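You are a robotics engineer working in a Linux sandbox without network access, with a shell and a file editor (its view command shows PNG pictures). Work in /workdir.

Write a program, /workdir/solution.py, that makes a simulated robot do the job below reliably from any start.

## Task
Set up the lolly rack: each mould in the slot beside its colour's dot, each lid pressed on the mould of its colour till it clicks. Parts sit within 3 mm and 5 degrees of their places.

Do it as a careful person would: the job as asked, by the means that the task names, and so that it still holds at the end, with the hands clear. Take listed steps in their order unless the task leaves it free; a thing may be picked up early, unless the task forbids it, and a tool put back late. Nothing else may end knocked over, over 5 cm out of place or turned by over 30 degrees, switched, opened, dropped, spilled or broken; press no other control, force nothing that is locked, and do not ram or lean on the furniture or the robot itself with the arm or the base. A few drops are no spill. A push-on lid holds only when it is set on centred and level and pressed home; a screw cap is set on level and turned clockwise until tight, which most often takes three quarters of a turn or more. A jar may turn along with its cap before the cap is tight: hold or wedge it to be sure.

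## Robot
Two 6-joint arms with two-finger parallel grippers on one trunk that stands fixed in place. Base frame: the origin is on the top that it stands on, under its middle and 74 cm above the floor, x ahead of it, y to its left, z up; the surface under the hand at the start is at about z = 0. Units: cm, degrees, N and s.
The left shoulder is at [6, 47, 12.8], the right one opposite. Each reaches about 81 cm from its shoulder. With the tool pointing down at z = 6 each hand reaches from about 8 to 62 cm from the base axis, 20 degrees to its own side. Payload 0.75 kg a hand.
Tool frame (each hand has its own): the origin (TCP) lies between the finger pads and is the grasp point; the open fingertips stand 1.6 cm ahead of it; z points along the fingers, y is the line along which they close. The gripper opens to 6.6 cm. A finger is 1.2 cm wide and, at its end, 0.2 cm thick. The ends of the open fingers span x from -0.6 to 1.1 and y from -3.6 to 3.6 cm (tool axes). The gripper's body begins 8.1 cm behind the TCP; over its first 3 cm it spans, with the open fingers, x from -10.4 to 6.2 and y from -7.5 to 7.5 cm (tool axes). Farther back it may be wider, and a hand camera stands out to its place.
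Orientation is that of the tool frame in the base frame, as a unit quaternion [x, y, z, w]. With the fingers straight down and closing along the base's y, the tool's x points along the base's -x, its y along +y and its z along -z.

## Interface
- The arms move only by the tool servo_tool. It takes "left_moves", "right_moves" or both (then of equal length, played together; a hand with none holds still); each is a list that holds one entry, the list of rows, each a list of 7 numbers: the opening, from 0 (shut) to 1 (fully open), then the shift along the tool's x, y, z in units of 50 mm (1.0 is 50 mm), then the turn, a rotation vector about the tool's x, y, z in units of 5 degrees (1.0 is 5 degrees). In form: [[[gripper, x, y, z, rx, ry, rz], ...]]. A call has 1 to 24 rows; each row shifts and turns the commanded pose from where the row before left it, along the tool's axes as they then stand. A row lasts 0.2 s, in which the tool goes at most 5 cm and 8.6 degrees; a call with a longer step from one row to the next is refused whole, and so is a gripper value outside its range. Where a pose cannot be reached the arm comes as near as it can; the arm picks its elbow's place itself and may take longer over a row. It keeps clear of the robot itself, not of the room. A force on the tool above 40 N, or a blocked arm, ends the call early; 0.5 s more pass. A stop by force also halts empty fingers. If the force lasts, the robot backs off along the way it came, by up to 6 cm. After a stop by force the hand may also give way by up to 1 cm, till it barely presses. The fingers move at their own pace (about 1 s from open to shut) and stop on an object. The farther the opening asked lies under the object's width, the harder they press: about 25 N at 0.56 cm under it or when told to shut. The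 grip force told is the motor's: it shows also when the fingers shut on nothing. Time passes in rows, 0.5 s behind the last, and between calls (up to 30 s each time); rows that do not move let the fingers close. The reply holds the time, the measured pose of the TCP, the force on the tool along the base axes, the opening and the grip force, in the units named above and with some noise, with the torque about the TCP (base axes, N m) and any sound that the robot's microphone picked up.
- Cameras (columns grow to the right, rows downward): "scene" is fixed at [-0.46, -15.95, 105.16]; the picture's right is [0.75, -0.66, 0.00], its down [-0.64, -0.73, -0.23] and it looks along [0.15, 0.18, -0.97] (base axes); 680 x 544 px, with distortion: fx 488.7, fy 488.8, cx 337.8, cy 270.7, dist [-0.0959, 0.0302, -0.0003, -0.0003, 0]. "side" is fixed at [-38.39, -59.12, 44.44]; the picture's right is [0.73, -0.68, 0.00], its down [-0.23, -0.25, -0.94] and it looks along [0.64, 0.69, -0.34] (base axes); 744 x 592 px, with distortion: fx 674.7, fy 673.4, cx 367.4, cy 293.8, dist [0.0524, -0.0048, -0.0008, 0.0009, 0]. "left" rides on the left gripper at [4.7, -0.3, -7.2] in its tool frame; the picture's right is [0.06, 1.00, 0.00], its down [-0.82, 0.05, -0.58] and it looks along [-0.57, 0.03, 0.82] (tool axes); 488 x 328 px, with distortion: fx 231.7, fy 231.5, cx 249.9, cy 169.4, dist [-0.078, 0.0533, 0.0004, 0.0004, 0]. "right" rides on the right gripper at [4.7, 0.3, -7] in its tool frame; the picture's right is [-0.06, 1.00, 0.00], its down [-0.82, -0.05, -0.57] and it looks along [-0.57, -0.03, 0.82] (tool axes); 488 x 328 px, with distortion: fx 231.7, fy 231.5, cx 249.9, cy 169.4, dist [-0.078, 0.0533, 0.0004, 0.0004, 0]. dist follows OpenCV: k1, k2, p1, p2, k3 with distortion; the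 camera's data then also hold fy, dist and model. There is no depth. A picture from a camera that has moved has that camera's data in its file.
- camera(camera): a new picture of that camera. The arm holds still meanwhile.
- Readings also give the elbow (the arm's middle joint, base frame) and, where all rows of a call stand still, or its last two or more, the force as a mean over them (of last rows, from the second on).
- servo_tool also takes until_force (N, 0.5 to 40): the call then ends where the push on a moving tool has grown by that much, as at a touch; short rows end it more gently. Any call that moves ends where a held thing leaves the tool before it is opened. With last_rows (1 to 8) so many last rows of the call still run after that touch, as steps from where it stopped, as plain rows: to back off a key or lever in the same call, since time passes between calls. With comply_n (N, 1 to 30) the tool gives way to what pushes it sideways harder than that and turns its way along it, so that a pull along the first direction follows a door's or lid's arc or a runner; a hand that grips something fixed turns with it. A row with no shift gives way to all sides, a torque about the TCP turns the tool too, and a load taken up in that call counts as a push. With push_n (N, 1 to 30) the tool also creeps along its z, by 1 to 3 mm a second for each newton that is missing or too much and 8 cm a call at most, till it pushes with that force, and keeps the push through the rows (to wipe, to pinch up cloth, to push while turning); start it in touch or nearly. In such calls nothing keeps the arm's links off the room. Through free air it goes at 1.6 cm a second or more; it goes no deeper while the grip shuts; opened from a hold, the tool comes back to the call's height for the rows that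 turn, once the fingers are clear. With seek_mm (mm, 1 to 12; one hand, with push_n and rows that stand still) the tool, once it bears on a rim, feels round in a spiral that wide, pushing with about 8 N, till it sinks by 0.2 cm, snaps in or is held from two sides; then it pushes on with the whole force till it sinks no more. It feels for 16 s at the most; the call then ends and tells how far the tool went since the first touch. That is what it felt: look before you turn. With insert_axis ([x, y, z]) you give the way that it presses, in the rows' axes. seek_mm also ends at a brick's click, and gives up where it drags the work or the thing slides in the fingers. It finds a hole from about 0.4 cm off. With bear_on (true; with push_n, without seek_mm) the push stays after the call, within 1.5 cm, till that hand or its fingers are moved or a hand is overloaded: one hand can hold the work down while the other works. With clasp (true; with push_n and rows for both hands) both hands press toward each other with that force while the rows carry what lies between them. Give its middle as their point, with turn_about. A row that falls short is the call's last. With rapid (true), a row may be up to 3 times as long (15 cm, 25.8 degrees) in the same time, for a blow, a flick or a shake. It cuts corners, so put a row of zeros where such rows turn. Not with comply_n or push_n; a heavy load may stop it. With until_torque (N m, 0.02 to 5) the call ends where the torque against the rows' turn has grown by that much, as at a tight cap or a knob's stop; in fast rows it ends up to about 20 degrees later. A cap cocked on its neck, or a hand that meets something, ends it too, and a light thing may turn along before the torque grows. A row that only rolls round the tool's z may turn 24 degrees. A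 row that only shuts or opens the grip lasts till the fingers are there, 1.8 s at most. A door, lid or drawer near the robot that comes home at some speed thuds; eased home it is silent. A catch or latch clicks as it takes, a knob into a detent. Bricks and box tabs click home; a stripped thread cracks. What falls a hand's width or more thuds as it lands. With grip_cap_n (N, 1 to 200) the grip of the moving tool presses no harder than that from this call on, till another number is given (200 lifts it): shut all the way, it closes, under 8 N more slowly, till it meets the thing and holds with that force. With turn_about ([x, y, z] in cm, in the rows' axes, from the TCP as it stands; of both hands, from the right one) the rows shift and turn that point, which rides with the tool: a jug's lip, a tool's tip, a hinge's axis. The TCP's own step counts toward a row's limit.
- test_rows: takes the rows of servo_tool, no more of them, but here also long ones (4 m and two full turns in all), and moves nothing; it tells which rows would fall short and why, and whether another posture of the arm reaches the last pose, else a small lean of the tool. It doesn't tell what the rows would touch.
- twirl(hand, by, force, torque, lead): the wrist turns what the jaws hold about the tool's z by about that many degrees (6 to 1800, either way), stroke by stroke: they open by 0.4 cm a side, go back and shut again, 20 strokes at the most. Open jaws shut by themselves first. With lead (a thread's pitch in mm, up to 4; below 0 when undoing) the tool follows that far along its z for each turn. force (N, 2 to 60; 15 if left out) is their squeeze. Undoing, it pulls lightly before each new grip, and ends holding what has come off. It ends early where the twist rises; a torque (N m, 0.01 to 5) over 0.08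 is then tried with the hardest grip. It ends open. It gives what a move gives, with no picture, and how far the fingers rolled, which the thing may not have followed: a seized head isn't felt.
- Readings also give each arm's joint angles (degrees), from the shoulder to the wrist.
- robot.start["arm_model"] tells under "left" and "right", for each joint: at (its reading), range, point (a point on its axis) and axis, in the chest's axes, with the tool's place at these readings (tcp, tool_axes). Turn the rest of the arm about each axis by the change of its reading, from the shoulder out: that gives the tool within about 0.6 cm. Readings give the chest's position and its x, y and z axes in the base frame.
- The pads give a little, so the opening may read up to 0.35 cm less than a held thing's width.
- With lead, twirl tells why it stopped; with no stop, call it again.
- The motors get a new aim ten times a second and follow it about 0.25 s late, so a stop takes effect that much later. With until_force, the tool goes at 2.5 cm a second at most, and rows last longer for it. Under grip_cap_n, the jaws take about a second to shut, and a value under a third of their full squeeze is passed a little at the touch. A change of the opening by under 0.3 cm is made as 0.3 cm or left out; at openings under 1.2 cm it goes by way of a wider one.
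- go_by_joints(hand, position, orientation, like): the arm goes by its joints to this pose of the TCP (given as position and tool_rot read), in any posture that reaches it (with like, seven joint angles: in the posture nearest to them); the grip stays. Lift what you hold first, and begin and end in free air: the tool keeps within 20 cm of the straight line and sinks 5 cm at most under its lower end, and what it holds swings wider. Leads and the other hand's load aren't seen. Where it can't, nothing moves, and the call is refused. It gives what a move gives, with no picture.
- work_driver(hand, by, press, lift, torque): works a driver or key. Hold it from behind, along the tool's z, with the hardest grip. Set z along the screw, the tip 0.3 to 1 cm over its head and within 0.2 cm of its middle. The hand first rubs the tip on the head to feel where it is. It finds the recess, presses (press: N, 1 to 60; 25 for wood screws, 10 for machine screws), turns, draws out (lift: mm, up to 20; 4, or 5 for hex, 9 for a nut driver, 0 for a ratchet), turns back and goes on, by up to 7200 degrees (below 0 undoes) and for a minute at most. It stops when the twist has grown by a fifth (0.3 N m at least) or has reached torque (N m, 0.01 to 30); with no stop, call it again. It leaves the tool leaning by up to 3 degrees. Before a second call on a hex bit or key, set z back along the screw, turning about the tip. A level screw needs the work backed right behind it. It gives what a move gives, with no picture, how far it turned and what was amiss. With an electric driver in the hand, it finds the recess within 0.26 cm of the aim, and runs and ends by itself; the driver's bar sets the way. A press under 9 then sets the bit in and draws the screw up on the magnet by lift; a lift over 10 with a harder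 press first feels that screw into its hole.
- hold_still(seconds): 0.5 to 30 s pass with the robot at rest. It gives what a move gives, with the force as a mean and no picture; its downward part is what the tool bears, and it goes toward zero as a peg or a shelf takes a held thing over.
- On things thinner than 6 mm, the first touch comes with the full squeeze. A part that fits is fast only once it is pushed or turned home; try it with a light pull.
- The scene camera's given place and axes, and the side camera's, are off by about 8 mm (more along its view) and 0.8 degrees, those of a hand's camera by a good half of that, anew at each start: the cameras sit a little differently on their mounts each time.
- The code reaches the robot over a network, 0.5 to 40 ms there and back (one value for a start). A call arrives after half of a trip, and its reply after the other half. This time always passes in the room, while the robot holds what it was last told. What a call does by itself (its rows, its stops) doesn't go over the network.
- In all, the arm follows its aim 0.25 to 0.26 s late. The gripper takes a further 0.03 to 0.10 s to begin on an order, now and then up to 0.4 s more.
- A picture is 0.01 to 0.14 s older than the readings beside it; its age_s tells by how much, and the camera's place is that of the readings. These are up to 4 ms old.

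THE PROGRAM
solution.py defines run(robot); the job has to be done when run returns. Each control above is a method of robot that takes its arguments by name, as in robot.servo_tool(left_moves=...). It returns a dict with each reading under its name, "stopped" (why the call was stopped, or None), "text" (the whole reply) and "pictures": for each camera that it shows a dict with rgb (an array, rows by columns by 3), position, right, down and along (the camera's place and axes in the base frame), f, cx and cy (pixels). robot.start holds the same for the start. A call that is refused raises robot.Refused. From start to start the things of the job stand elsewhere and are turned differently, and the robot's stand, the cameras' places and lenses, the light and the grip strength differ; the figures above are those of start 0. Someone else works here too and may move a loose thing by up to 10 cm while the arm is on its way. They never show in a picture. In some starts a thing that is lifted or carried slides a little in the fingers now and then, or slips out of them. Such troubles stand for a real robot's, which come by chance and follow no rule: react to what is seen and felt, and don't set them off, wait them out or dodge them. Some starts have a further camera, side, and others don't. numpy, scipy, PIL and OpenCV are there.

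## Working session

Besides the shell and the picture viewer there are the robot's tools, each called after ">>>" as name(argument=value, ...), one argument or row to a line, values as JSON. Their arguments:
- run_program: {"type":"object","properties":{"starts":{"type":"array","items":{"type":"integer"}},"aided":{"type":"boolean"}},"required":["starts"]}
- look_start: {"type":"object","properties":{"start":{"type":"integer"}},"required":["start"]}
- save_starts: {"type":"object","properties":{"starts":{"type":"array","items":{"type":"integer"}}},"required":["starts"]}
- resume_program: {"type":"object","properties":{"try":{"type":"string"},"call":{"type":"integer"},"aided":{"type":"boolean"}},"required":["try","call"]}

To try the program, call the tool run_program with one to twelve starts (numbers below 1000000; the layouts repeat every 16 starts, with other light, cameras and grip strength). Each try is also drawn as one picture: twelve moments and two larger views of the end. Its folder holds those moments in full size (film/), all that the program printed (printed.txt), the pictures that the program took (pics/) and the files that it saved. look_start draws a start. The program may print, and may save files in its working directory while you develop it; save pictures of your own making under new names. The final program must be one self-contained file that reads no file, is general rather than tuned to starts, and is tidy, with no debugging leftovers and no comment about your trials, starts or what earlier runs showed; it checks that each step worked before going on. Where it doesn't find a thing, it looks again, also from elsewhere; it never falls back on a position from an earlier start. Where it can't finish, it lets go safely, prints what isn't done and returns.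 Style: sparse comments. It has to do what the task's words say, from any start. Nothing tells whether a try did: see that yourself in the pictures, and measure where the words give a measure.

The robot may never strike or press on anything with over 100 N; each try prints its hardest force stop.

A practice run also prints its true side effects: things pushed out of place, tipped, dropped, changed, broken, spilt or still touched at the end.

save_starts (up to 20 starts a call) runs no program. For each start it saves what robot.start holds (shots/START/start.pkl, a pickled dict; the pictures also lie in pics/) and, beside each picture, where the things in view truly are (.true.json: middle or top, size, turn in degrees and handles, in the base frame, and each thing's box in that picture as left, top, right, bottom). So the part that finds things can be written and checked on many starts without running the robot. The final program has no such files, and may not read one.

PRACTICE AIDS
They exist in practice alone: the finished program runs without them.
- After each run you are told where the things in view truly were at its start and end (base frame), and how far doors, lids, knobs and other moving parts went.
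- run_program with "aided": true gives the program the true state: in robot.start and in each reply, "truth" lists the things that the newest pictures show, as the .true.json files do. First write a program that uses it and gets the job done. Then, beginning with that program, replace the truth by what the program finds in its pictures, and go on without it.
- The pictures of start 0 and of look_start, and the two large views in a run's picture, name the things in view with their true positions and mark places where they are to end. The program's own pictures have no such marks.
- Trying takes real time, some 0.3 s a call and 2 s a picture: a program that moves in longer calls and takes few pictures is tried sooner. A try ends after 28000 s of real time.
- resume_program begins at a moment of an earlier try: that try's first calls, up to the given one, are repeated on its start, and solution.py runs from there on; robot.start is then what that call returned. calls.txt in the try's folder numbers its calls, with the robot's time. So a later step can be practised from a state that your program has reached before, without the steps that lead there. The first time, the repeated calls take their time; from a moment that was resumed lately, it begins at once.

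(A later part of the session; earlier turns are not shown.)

```bash
cd /workdir; ls; ls src dev runs; wc -l src/*.py; cat solution.py; cat runs/008_start3/printed.txt
```

```text
dev
pics
runs
shots
solution.py
src
start0
dev:
__pycache__
a.png
b.png
col.py
dv.py
ex.py
fi1.py
fr1.py
gr1.py
mont.py
rk1.py
rk2.py
rk3.py
scene0.png
scene1.png
scene2.png
scene3.png
sh1.py
sh2.py
simple.py
tk.py
truth.py

runs:
002_start3
003_start11
004_start3
005_start3
007_start11
008_start3

src:
__pycache__
arm.py
calib.py
geo.py
shapes.py
vision.py
  140 src/arm.py
   86 src/calib.py
  173 src/geo.py
   67 src/shapes.py
  261 src/vision.py
  727 total
import sys; sys.path[:0]=['/workdir/src','/workdir/dev']
from ex import *
def run(robot):
    s=Ex(robot); TT={t['name']:true_pose(t) for t in robot.start['truth']}; s.C.set_rack(TT['lolly rack'],.3); L,R=s.A['left'],s.A['right']
    park={'left':pointing([30,45,30],0),'right':pointing([30,-45,30],0)}
    for h in HANDS: s.A[h].sync(); s.go(h,park[h])
    for h in HANDS: s.calib(h); s.go(h,park[h])
    def best(a,Ts): return max(Ts,key=lambda T:min(a.kin.room(a.kin.joints(T)),25)-abs(a.kin.joints(T)[5])/100)
    slots={'blue':(1,1),'red':(-1,-1)}
    for c in slots:
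        M=TT[c+' mould']; g=pose(np.diag([-1.,1,-1]),(0.3,0,0.2)); F=flat(0,0,180)
        M=best(L,[M@g,M@F@g])@inv(g)
        s.go('left',shifted(M@g,[0,0,10])); s.go('left',shifted(M@g,[0,0,5])); M=s.part('left',M,c+' mould'); L.set_jaws(4.5)
        L.straight(M@g); print(L.settle(M@g),offset(M@g,L.T)); print(L.set_jaws(0),brief(L.reply,'left'))
        held=inv(L.T)@M; L.straight(shifted(L.T,[0,0,12]),2); held2=inv(L.T)@s.part('left',L.T@held,c+' mould',spread(.3,3)); print(offset(held,held2)); held=held2
        S=s.C.rack@flat(SLOT[0]*slots[c][0],SLOT[1]*slots[c][1],0,COLLAR); S=best(L,[S@inv(held),S@F@inv(held)])@held
        s.go('left',shifted(S@inv(held),[0,0,10.5])); s.rack('left'); held2=inv(L.T)@s.part('left',L.T@held,c+' mould',spread(.3,3)); print(offset(held,held2)); held=held2
        S=s.C.rack@flat(SLOT[0]*slots[c][0],SLOT[1]*slots[c][1],0,COLLAR); S=best(L,[S@inv(held),S@F@inv(held)])@held
        T=shifted(S@inv(held),[0,0,8.1]); L.straight(T); print(L.settle(T),brief(L.reply,'left'))
        for z in(6.5,4,2,.5):
            T=shifted(S@inv(held),[0,0,z]); print(L.straight(T,.7),offset(T,L.T),L.force)
        s.view('left'); L.set_jaws(4.2); L.straight(shifted(L.T,[0,0,7])); s.part('left',S,c+' mould'); s.truth(c+' mould'); print('slot',S[:3,3]); TT[c+' slot']=S
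    s.go('left',park['left'])
    for c in slots:
        M=TT[c+' lid']; g=pose(np.diag([-1.,1,-1]),(0.3,0,2.8)); M=best(R,[M@g,M@F@g])@inv(g)
        s.go('right',shifted(M@g,[0,0,12])); s.go('right',shifted(M@g,[0,0,6])); M=s.part('right',M,c+' lid'); R.set_jaws(3)
        R.straight(M@g); print(R.settle(M@g),offset(M@g,R.T)); print(R.set_jaws(0),brief(R.reply,'right'))
        held=inv(R.T)@M; R.straight(shifted(R.T,[0,0,12]),1); held2=inv(R.T)@s.part('right',R.T@held,c+' lid',spread(.3,3)); print(offset(held,held2)); held=held2
        S=s.C.rack@flat(SLOT[0]*slots[c][0],SLOT[1]*slots[c][1],0,COLLAR); S=best(R,[S@inv(held),S@F@inv(held)])@held
        s.go('right',shifted(S@inv(held),[0,0,7.5])); s.rack('right'); held2=inv(R.T)@s.part('right',R.T@held,c+' lid',spread(.3,3)); print(offset(held,held2))
        S=s.C.rack@flat(SLOT[0]*slots[c][0],SLOT[1]*slots[c][1],0,COLLAR); S=best(R,[S@inv(held),S@F@inv(held)])@held
        T=shifted(S@inv(held),[0,0,1.0]); R.straight(T); print(R.settle(T),brief(R.reply,'right')); s.view('right')
        T=S@inv(held); print(R.straight(T,.3),offset(T,R.T),brief(R.reply,'right'))
        for n in(10,20,30):
            print(n,R.play([R.command]*8,push_n=n),offset(T,R.T),brief(R.reply,'right'))
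        s.view('right'); R.set_jaws(3); print(brief(R.reply,'right')); R.straight(shifted(R.T,[0,0,7])); R.sync(); s.part('right',S,c+' lid'); s.truth(c+' lid')
    s.go('right',park['right']); s.save()
  go left [-0.13 -0.07  0.13] [ 0.   -0.23 -0.11] None
  go right [0.05 0.23 0.03] [ 0.11 -0.34  0.11] None
  go left [ 0.14  0.06 -0.11] [ 0.1  -0.1   0.55] None
  rack 211 0.84 [-0.67 -1.39  0.43] [-3.37 -0.2  -0.48] True
  go left [ 0.    0.06 -0.13] [ 0.29 -0.07 -0.12] None
  rack 234 0.87 [-0.2   0.09 -0.13] [-0.3   0.26  0.14] True
  go left [0.06 0.06 0.12] [ 0.08 -0.26  0.12] None
  rack 222 0.88 [0.09 0.1  0.07] [ 0.28 -0.27  0.04] True
  go left [ 0.1   0.01 -0.2 ] [ 0.11 -0.24  0.42] None
  rack 247 0.94 [ 0.01  0.04 -0.16] [ 0.14  0.06 -0.  ] True
  go left [-0.12 -0.06 -0.2 ] [-0.06  0.76  0.13] None
  rack 209 0.84 [-0.05 -0.15  0.11] [-0.28  0.2   0.06] True
  go left [ 0.07 -0.05  0.07] [-0.44 -0.21 -0.02] None
  rack 220 0.99 [-0.04 -0.06 -0.01] [-0.23 -0.09  0.01] True
  go left [-0.01  0.01 -0.18] [ 0.42 -0.14 -0.11] None
  rack 184 0.88 [ 0.03  0.   -0.03] [ 0.03 -0.18  0.16] True
  go left [-0.09 -0.2  -0.15] [-0.36  0.52 -0.6 ] None
  go right [ 0.06 -0.07 -0.39] [-0.43 -0.04 -0.2 ] None
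  rack 236 0.92 [-0.1   0.55  0.92] [ 1.48 -0.42  2.59] True
  go right [ 0.2  -0.    0.07] [ 0.09 -0.08 -0.23] None
  rack 215 0.95 [0.13 0.17 0.06] [ 0.45  0.4  -0.06] True
  go right [ 0.02 -0.02  0.06] [-0.09  0.07 -0.21] None
  rack 204 0.85 [-0.34 -0.21  0.07] [-0.5  -0.16  0.16] True
  go right [-0.11 -0.01 -0.05] [-0.21  0.11  0.27] None
  rack 209 0.84 [-0.09 -0.02 -0.03] [-0.31  0.27 -0.08] True
  go right [-0.03  0.02 -0.01] [-0.16 -0.41  0.24] None
  rack 238 0.92 [ 0.12 -0.05  0.08] [ 0.19  0.28 -0.29] True
  go right [-0.01  0.02  0.06] [ 0.21 -0.04 -0.08] None
  rack 238 0.86 [ 0.01 -0.09 -0.02] [ 0.07 -0.09 -0.07] True
  go right [ 0.13 -0.02 -0.1 ] [-0.37  0.17 -0.2 ] None
  rack 185 0.88 [ 0.04 -0.02 -0.02] [-0.   -0.08  0.04] True
  go right [-0.23  0.04 -0.02] [ 0.34 -0.03  0.36] None
  go left [0.03 0.07 0.02] [ 0.06 -0.3  -0.16] None
  go left [-0.13 -0.03  0.12] [-0.2   0.38 -0.22] None
  part blue mould 100 0.88 [-0.63  0.15 -0.11] [-0.85 -0.12  0.29]
0.05836683371512388 [-0.05 -0.02 -0.03  0.    0.    0.  ]
2.64 clock: 56.7 | left_position: [19.87, 33.06, 8.81] | left_tool_rot: [0.635, 0.771, -0.018, 0.031] | left_ft_force: [0.3, -1.5, 9.9] | left_mean force: [0.24, -0.09, 5.25] | left_wrist_torque: [0.24, -0.02, 0.05] | left_grip_width: 2.64 | left_grip_force: 33.3
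  part blue mould 64 0.6 [ 0.08 -0.03  0.08] [ 1.27  1.09 -1.2 ]
[-0.05  0.07 -0.08  0.01  0.03  0.02]
  go left [ 0.02  0.08 -0.16] [0.36 0.3  0.12] None
  rack 72 0.63 [ 0.03  0.03 -0.09] [ 0.04  0.32 -0.08] True
  part blue mould 52 0.51 [-0.13 -0.37 -0.32] [-1.39 -0.51  1.07]
[-0.38 -0.05  0.32 -0.01 -0.02 -0.02]
0.2392682423492553 clock: 68.4 | left_position: [24.99, -0.12, 18.39] | left_tool_rot: [0.781, 0.624, -0.022, 0.024] | left_ft_force: [0.5, -3.1, 2.2] | left_wrist_torque: [0.07, 0.0, 0.0] | left_grip_width: 2.64 | left_grip_force: 33.0
None [-0.16 -0.27  0.66 -0.02 -0.01 -0.01] [ 0.4 -5.2 12.5]
None [-0.39 -0.97  2.   -0.07 -0.01 -0.01] [  1.4 -12.6  22.3]
None [-0.49 -1.07  2.36 -0.08 -0.02 -0.01] [  0.4 -14.6  24.5]
None [-0.63 -1.5   3.34 -0.1  -0.02 -0.01] [ -2.1 -17.5  27.9]
  part blue mould 45 0.39 [ 0.12  0.11 -1.58] [-0.93  0.36 -0.68]
   truth {'name': 'blue mould', 'centre': [25.4, -0.6, 10.3], 'size': [5.4, 2.9, 8.8], 'yaw': 77.0, 'tilt': 73, 'foot_top_z': [6.4, 14.2]}
slot [25.4   0.98  9.4 ]
  go left [-0.09  0.17 -0.21] [ 0.37  0.57 -0.34] None
  go left [-0.23  0.18 -0.22] [0.46 0.98 0.34] None
  part red mould 95 0.86 [-0.72  0.22 -0.2 ] [-0.48  0.36  0.48]
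0.21606804486598952 [ 0.18 -0.02  0.23 -0.01 -0.01  0.  ]
2.66 clock: 91.4 | left_position: [28.32, 35.1, 9.12] | left_tool_rot: [0.759, 0.65, -0.001, 0.038] | left_ft_force: [0.9, -0.6, 0.7] | left_mean force: [1.48, -0.41, 1.23] | left_wrist_torque: [0.06, -0.01, -0.03] | left_grip_width: 2.66 | left_grip_force: 33.1
  part red mould 65 0.63 [ 0.37 -0.09  0.09] [ 0.87  2.68 -0.84]
[-0.03  0.38 -0.09  0.05  0.01  0.01]
  go left [ 0.13 -0.11 -0.45] [ 0.46  0.29 -0.05] None
  rack 136 0.64 [-0.04 -0.06 -0.06] [-0.08 -0.08  0.08] True
  part red mould 70 0.69 [-0.04 -0.23 -0.42] [-4.79  3.   -0.93]
[-0.23 -0.01  0.42  0.03 -0.09  0.01]
0.09777614135484164 clock: 102.4 | left_position: [21.15, 10.02, 18.3] | left_tool_rot: [0.774, 0.631, 0.039, 0.036] | left_ft_force: [0.2, -0.6, -0.8] | left_wrist_torque: [-0.06, -0.05, 0.0] | left_grip_width: 2.66 | left_grip_force: 33.4
None [-0.09  0.16  0.65 -0.01 -0.01  0.01] [-3.2  4.1 24.9]
None [-0.13 -0.64  1.55 -0.05 -0.02 -0.01] [-1.2 -8.3 24.7]
None [-0.69 -1.19  1.84 -0.07 -0.01 -0.01] [ -4.  -13.6  27.5]
None [-0.28 -0.78  0.74 -0.04 -0.   -0.02] [ -3.6 -10.   25. ]
  part red mould 39 0.31 [ 0.36 -1.13 -0.25] [-0.3  -1.16  0.9 ]
   truth {'name': 'red mould', 'centre': [22.2, 11.4, 10.3], 'size': [5.4, 2.9, 8.8], 'yaw': -105.0, 'tilt': 56, 'foot_top_z': [5.6, 15.0]}
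slot [21.59 11.12  9.4 ]
  go left [ 0.16  1.11 -2.77] [-5.45  0.11 -1.26] None
  go right [ 0.07 -0.17  0.08] [-0.06 -0.09 -0.16] None
  go right [-0.12 -0.15  0.04] [0.02 0.   0.27] None
  part blue lid 70 1.0 [-0.48  0.1  -0.01] [-0.04 -0.08 -0.09]
0.043867553683842146 [ 0.    0.04 -0.03  0.   -0.    0.  ]
1.08 clock: 125.7 | right_position: [9.24, -25.27, 10.37] | right_tool_rot: [0.728, -0.686, -0.014, -0.008] | right_ft_force: [0.5, 0.5, -0.2] | right_mean force: [-0.31, 0.26, -0.01] | right_wrist_torque: [0.02, 0.01, 0.0] | right_grip_width: 1.08 | right_grip_force: 32.4
  part blue lid 49 0.94 [-0.08  0.03 -0.06] [0.04 0.8  0.33]
[-0.04  0.08  0.06 -0.01 -0.   -0.01]
  go right [-0.23  0.09  0.13] [0.09 0.56 0.08] None
  rack 57 0.28 [0.43 0.78 0.7 ] [-0.13 -0.83 -0.97] False
  part blue lid 33 0.63 [ 0.   -0.01  0.04] [ 0.29  1.25 -0.23]
[ 0.01 -0.   -0.04 -0.02  0.    0.  ]
Traceback (most recent call last):
  File "solution.py", line 32, in run
    T=shifted(S@inv(held),[0,0,1.0]); R.straight(T); print(R.settle(T),brief(R.reply,'right')); s.view('right')
                                                           ~~~~~~~~^^^
  File "/workdir/src/arm.py", line 135, in settle
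    raise Trouble("the %s arm was stopped" % self.hand)
arm.Trouble: the right arm was stopped
```

```bash
cd /workdir; cat src/geo.py src/shapes.py src/arm.py
```

```text
import heapq
import itertools
import math

import cv2
import numpy as np
from scipy.spatial.transform import Rotation

X, Y, Z = np.eye(3)
HANDS = ("left", "right")


# Poses are 4 x 4 matrices in cm; small changes are six numbers: a shift and a rotation vector.

def unit(v):
    v = np.asarray(v, float)
    return v / max(np.linalg.norm(v), 1e-12)


def rot(vec):
    return cv2.Rodrigues(np.asarray(vec, float).reshape(3, 1))[0]


def rotvec(R):
    return Rotation.from_matrix(R).as_rotvec()


def turn(axis, degrees):
    return rot(unit(axis) * math.radians(degrees))


def between(a, b):
    return math.degrees(math.acos(min(1.0, max(-1.0, float(unit(a) @ unit(b))))))


def pose(R=None, p=(0, 0, 0)):
    T = np.eye(4)
    if R is not None:
        T[:3, :3] = R
    T[:3, 3] = p
    return T


def inv(T):
    return pose(T[:3, :3].T, -T[:3, :3].T @ T[:3, 3])


def apply(T, pts):
    return np.asarray(pts, float) @ T[:3, :3].T + T[:3, 3]


def shifted(T, v):
    return pose(T[:3, :3], T[:3, 3] + v)


def nudged(T, d):
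    """T shifted by d[:3] and turned about its own origin by d[3:], both in the outer frame."""
    return pose(rot(d[3:]) @ T[:3, :3], T[:3, 3] + d[:3])


def offset(A, B):
    """The d with nudged(A, d) == B."""
    return np.concatenate([B[:3, 3] - A[:3, 3], rotvec(B[:3, :3] @ A[:3, :3].T)])


def gap(A, B):
    """Distance in cm and angle in degrees between two poses."""
    d = offset(A, B)
    return float(np.linalg.norm(d[:3])), math.degrees(np.linalg.norm(d[3:]))


def flat(x, y, yaw, z=0.0):
    return pose(turn(Z, yaw), (x, y, z))


def yaw_of(T):
    return math.degrees(math.atan2(T[1, 0], T[0, 0]))


def spread(shift, degrees, R=np.eye(3)):
    """Covariance of a pose from its deviations along and about the axes R."""
    both = np.kron(np.eye(2), R)
    sigma = np.concatenate([np.broadcast_to(shift, 3), np.radians(np.broadcast_to(degrees, 3))])
    return both @ np.diag(sigma ** 2) @ both.T


def ramp(v, low, high):
    return np.clip((v - low) / (high - low), 0, 1)


def tool_pose(reply, hand):
    return pose(Rotation.from_quat(reply[hand + "_tool_rot"]).as_matrix(), reply[hand + "_position"])


def pointing(p, yaw, tilt=0.0, lean=0.0):
    """A tool pose with the fingers down, tipped toward the camera's heading (yaw) and leaned sideways."""
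    return pose(turn(Z, yaw) @ turn(Y, -tilt) @ np.diag([-1.0, 1, -1]) @ turn(X, lean), p)


class Kinematics:
    """A six-joint arm with a spherical wrist. Joints, in degrees: heading, upper arm from the upright,
    elbow, forearm roll, wrist bend, tool spin. Only elbow-up postures with a bent wrist are used."""

    def __init__(self, model, chest):
        at, limits = np.array(model["at"]), np.array(model["range"])
        points = apply(chest, model["point"])
        self.shoulder, elbow, wrist = points[1], points[3], points[5]
        self.upper = np.linalg.norm(elbow - self.shoulder)
        self.fore = np.linalg.norm(wrist - elbow)
        self.hand = np.linalg.norm(apply(chest, model["tcp"]) - wrist)
        out = np.cross(chest[:3, :3] @ model["axis"][1], Z)
        upper, fore = (math.degrees(math.atan2(v @ out, v[2])) for v in (elbow - self.shoulder, wrist - elbow))
        self.limits = np.array([(-135, 135), limits[1] + upper - at[1], limits[3] + fore - upper - at[3],
                                (-140, 140), (14, limits[5][1]), limits[6]], float)
        self.limits[2, 0] = 6

    def chain(self, q):
        """The tool's pose, and a point and the axis of each joint."""
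        heading, upper, bow, roll, bend, spin = np.radians(q)
        c, s, fore = math.cos(heading), math.sin(heading), upper + bow
        side = np.array([-s, c, 0.0])
        along = np.array([c * math.sin(fore), s * math.sin(fore), math.cos(fore)])
        under = np.array([c * math.cos(fore), s * math.cos(fore), -math.sin(fore)])
        elbow = self.shoulder + self.upper * np.array([c * math.sin(upper), s * math.sin(upper), math.cos(upper)])
        wrist = elbow + self.fore * along
        pin = side * math.cos(roll) - under * math.sin(roll)
        toward = under * math.cos(roll) + side * math.sin(roll)
        z = along * math.cos(bend) + toward * math.sin(bend)
        across = toward * math.cos(bend) - along * math.sin(bend)
        T = np.eye(4)
        T[:3, 0] = across * math.cos(spin) + pin * math.sin(spin)
        T[:3, 1] = pin * math.cos(spin) - across * math.sin(spin)
        T[:3, 2], T[:3, 3] = z, wrist + self.hand * z
        return T, np.array([self.shoulder, self.shoulder, elbow, wrist, wrist, wrist]), \
            np.array([Z, side, side, along, pin, z])

    def forward(self, q):
        return self.chain(q)[0]

    def load(self, q):
        """The lever of the hand's weight about each joint, in units of 40 cm."""
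        T, points, axes = self.chain(q)
        lever = T[:3, 3] - 8 * T[:3, 2] - points
        return (lever[:, 0] * axes[:, 1] - lever[:, 1] * axes[:, 0]) / 40

    def joints(self, T):
        """The posture for a tool pose, whatever the limits; stretched out where the pose is too far."""
        z = T[:3, 2]
        w = T[:3, 3] - self.hand * z - self.shoulder
        d = min(max(math.sqrt(w @ w), 1.0), self.upper + self.fore - 1e-6)
        heading, line = math.atan2(w[1], w[0]), math.atan2(math.hypot(w[0], w[1]), w[2])
        upper = line - math.acos((self.upper ** 2 + d * d - self.fore ** 2) / (2 * self.upper * d))
        fore = line + math.acos((self.fore ** 2 + d * d - self.upper ** 2) / (2 * self.fore * d))
        c, s = math.cos(heading), math.sin(heading)
        side = np.array([-s, c, 0.0])
        along = np.array([c * math.sin(fore), s * math.sin(fore), math.cos(fore)])
        under = np.array([c * math.cos(fore), s * math.cos(fore), -math.sin(fore)])
        roll = math.atan2(z @ side, z @ under)
        pin = side * math.cos(roll) - under * math.sin(roll)
        bend = math.acos(min(1.0, max(-1.0, z @ along)))
        return np.degrees([heading, upper, fore - upper, roll, bend, math.atan2(pin @ T[:3, 0], pin @ T[:3, 1])])

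    def room(self, q):
        """Degrees left to the nearest limit."""
        return float(min((q - self.limits[:, 0]).min(), (self.limits[:, 1] - q).min()))

    def solve(self, T, margin=6.0):
        q = self.joints(T)
        return q if self.room(q) >= margin else None


def chest_pose(start):
    return pose(np.array(start["chest axes"]).T, start["chest position"])
from geo import *


# Shapes. A mould's origin is the middle of its mouth and a lid's the middle of its plate's underside,
# so the two coincide once the lid is home. The rack's origin is the middle of its top.

COLOURS = ("blue", "green", "yellow", "red")
RACK_TOP, HOLDER_TOP = 8.2, 6.8
MOULD_HEIGHT, COLLAR, PLUG, STICK_END, HANDLE_END = 8.8, 1.2, 0.6, 6.1, 4.8
QUADRANTS = ((1, 1), (-1, 1), (-1, -1), (1, -1))
SLOT, SLOT_HALF, DOT, DOT_RADIUS = (4.5, 3.0), (2.35, 1.25), (8.63, 3.0), 0.91


def ring(hx, hy, z, radius=0.0):
    """Corners of a rounded rectangle, counter-clockwise."""
    steps = np.radians([0, 30, 60, 90] if radius else [0])
    return np.array([(sx * (hx - radius) + radius * math.cos(k * math.pi / 2 + a),
                      sy * (hy - radius) + radius * math.sin(k * math.pi / 2 + a), z)
                     for k, (sx, sy) in enumerate(QUADRANTS) for a in steps])


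def box(x, y, z):
    return np.array([x, y, z], float).T


def corners(b):
    return np.array(list(itertools.product(*b.T)))


def skin(b, step):
    """Points over the faces of a box."""
    grid = np.array(list(itertools.product(*(np.linspace(lo, hi, 1 + math.ceil((hi - lo) / step)) for lo, hi in b.T))))
    return grid[(np.isclose(grid, b[0]) | np.isclose(grid, b[1])).any(1)]


class Shape:
    """Convex parts for the outline, and boxes around them for clearance."""

    def __init__(self, name, parts, mouth=None):
        self.name, self.mouth = name, mouth
        self.parts = [np.vstack(rings) for rings in parts]
        self.boxes = [np.array([p.min(0), p.max(0)]) for p in self.parts]
        self.vertices = np.vstack(self.parts)
        self.points = np.vstack([skin(b, 1.5) for b in self.boxes])
        self.middle = (self.vertices.min(0) + self.vertices.max(0)) / 2


MOULD = Shape("mould", [[ring(2.7, 1.43, 0, 0.67), ring(2.7, 1.43, -COLLAR, 0.67)],
                        [ring(2.28, 1.17, -COLLAR, 0.5), ring(2.05, 1.07, -MOULD_HEIGHT, 0.5)]], ring(2.13, 1.1, 0, 0.5))
LID = Shape("lid", [[ring(2.87, 1.6, 0, 0.75), ring(2.87, 1.6, 0.48, 0.75)],
                    [ring(1.0, 0.58, 0.48, 0.28), ring(1.0, 0.58, 4.52, 0.28), ring(0.72, 0.3, HANDLE_END)],
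                    [ring(1.98, 0.88, 0), ring(1.98, 0.88, -PLUG)],
                    [ring(0.56, 0.15, -PLUG), ring(0.56, 0.15, -5.75), ring(0.26, 0.15, -STICK_END)]])

RACK_BOXES = [box((-10.5, 10.5), (-6.5, 6.5), (-RACK_TOP, 0))]
HOLDER_BOXES = [box((-11.8, 11.8), (-4, 4), (-HOLDER_TOP, 0))]
HAND_BOXES = [box((-2.5, 2.5), (-7.5, 7.5), (-10, -7.3)), box((2.5, 6.2), (-1.2, 1.2), (-9.4, -7.1)),
              box((-11.7, -3), (-2.5, 2.5), (-13.9, -9.3)), box((-3.3, 3), (-3, 3), (-23, -10))]


def finger_parts(width):
    """The fingers as the hand camera sees them: the two tapered ends, then the two roots."""
    knee = [(x, y, -4.5) for x in (-2.34, 2.08) for y in (0.59, 2.69)]
    end = np.array([(x, y, 1.6) for x in (-0.16, 0.83) for y in (0, 0.19)] + knee)
    root = np.array([(x, y, z) for xs, z in (((-2.3, 2.6), -3.8), ((-2.6, 3.15), -5.0), ((-2, 2.5), -7.3))
                     for x in xs for y in (0.5, 2.4)])
    return [(part + (0, width / 2, 0)) * (1, side, 1) for part in (end, root) for side in (1, -1)]
from calib import *


class Trouble(Exception):
    """A step did not work out."""


class Arm:
    """Moves one arm in terms of its true posture, making up for the sag and the friction of its joints."""

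    WIDEST = 6.6

    def __init__(self, robot, calibration, hand):
        self.robot, self.calibration, self.hand = robot, calibration, hand
        self.kin = calibration.arms[hand]
        self.reply = robot.start
        self.command, self.synced = tool_pose(robot.start, hand), False
        self.opening = self.width
        self.sounds = []
        # For each joint, command less reading = lag . (direction, direction * load, load, 1).
        self.lag = np.array([(0.2, 0, 0, 0), (0.5, 0.55, -1.1, 0), (0.35, 0.15, -0.4, 0),
                             (0.25, 0, 0, 0), (0.33, 0, 0, 0), (0.35, 0, 0, 0)], float)
        self.doubt = np.array([np.diag([0.15, s, 2 * s, 0.15]) ** 2 for s in (0.01, 0.2, 0.15, 0.2, 0.2, 0.01)])
        self.trim = np.zeros(6)

    @property
    def width(self):
        return self.reply[self.hand + "_grip_width"]

    @property
    def force(self):
        return np.array(self.reply.get(self.hand + "_mean force", self.reply[self.hand + "_ft_force"]))

    @property
    def read(self):
        return self.kin.joints(tool_pose(self.reply, self.hand))

    @property
    def T(self):
        return self.calibration.true(self.hand, tool_pose(self.reply, self.hand))

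    @property
    def q(self):
        return self.kin.joints(self.T)

    def terms(self, q, direction):
        load = self.kin.load(q)
        return np.stack([direction, direction * np.abs(load), load, np.ones(6)], 1)

    def aim(self, q, direction):
        """The commanded pose that brings the arm to the true posture q, its joints turning in these directions."""
        q = self.calibration.reading(self.hand, q)
        return self.kin.forward(q + (self.lag * self.terms(q, direction)).sum(1) + self.trim)

    def learn(self, direction, moved):
        read = self.read
        terms, seen = self.terms(read, direction), self.kin.joints(self.command) - read
        for j in np.flatnonzero(moved & (np.abs(seen) < 4)):
            gain = self.doubt[j] @ terms[j] / (terms[j] @ self.doubt[j] @ terms[j] + 0.2 ** 2)
            self.lag[j] += gain * (seen[j] - self.lag[j] @ terms[j])
            self.doubt[j] -= 0.9 * np.outer(gain, terms[j] @ self.doubt[j])

    def play(self, poses, **options):
        """Sends commanded poses as rows. Gives why the robot stopped early, or None."""
        steps = []
        for T in poses:
            last = steps[-1] if steps else self.command
            far, turned = gap(last, T)
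            count = max(1, math.ceil(max(far / 4.8, turned / 8.3)))
            steps += [nudged(last, offset(last, T) * (i + 1) / count) for i in range(count)]
        for first in range(0, len(steps), 24):
            rows = []
            for T in steps[first:first + 24]:
                step = inv(self.command) @ T
                rows.append([min(1.0, max(0.0, self.opening / self.WIDEST)), *map(float, step[:3, 3] / 5),
                             *map(float, np.degrees(rotvec(step[:3, :3])) / 5)])
                self.command = T
            self.reply = self.robot.servo_tool(**{self.hand + "_moves": [rows]}, **options)
            if self.reply["stopped"] or "push_n" in options:
                self.command, self.synced = self.aim(self.q, np.zeros(6)), False
                return self.reply["stopped"]
        return None

    def sync(self):
        """After a stop the robot's own command is unknown; an absolute move to where the hand is restores it."""
        if self.synced:
            return
        T = self.aim(self.q, np.zeros(6))
        try:
            self.reply = self.robot.go_by_joints(
                hand=self.hand, position=[float(v) for v in T[:3, 3]], like=self.reply[self.hand + "_joint angles"],
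                orientation=[float(v) for v in Rotation.from_matrix(T[:3, :3]).as_quat()])
        except self.robot.Refused:
            return
        self.command, self.synced = T, True

    def follow(self, path, pace=3.5, **options):
        """Goes through true postures, straight in the joints between them, by at most pace cm a row."""
        points, last = [self.q], self.q
        for q in path:
            far, turned = gap(self.kin.forward(last), self.kin.forward(q))
            count = max(1, math.ceil(max(far / pace, turned / (2 * pace), np.abs(q - last).max() / (2 * pace + 1))))
            points += [last + (q - last) * (i + 1) / count for i in range(count)]
            last = q
        steps = np.diff(points, axis=0)
        directions = np.clip(steps / 0.12, -1, 1)
        self.trim = np.zeros(6)
        stopped = self.play([self.aim(q, d) for q, d in zip(points[1:], directions)], **options)
        if not stopped:
            tail = steps[-4:]
            if self.synced:
                self.learn(directions[-1], (np.abs(tail.sum(0)) > 1.5) & (np.abs(np.sign(tail).sum(0)) == len(tail)))
        return stopped

    def straight(self, T, pace=1.0, **options):
        start = self.T
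        far, turned = gap(start, T)
        count = max(1, math.ceil(max(far / pace, turned / (3 * pace))))
        return self.follow([self.kin.joints(nudged(start, offset(start, T) * (i + 1) / count)) for i in range(count)],
                           2 * pace, **options)

    def settle(self, T, within=0.1, tries=5, along=Z):
        """Nudges the joints till the tool is at T; an error along the given direction counts less."""
        q = self.kin.joints(T)
        for left in range(tries, -1, -1):
            d = offset(T, self.T)
            d[:3] -= 0.5 * along * (d[:3] @ along)
            if not left or (np.linalg.norm(d[:3]) < within and np.linalg.norm(d[3:]) < 0.12 * within + 0.003):
                return float(np.linalg.norm(d[:3]))
            miss = q - self.q
            if left < tries:
                self.trim = np.clip(self.trim + 0.6 * miss, -1.2, 1.2)
            pulse = self.aim(q, np.where(np.abs(miss) > 0.06, np.sign(miss), 0))
            if self.play([pulse, pulse, self.aim(q, np.zeros(6))]):
                raise Trouble("the %s arm was stopped" % self.hand)

    def set_jaws(self, opening, **options):
        self.opening = opening
        self.play([self.command], **options)
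        return self.width
```

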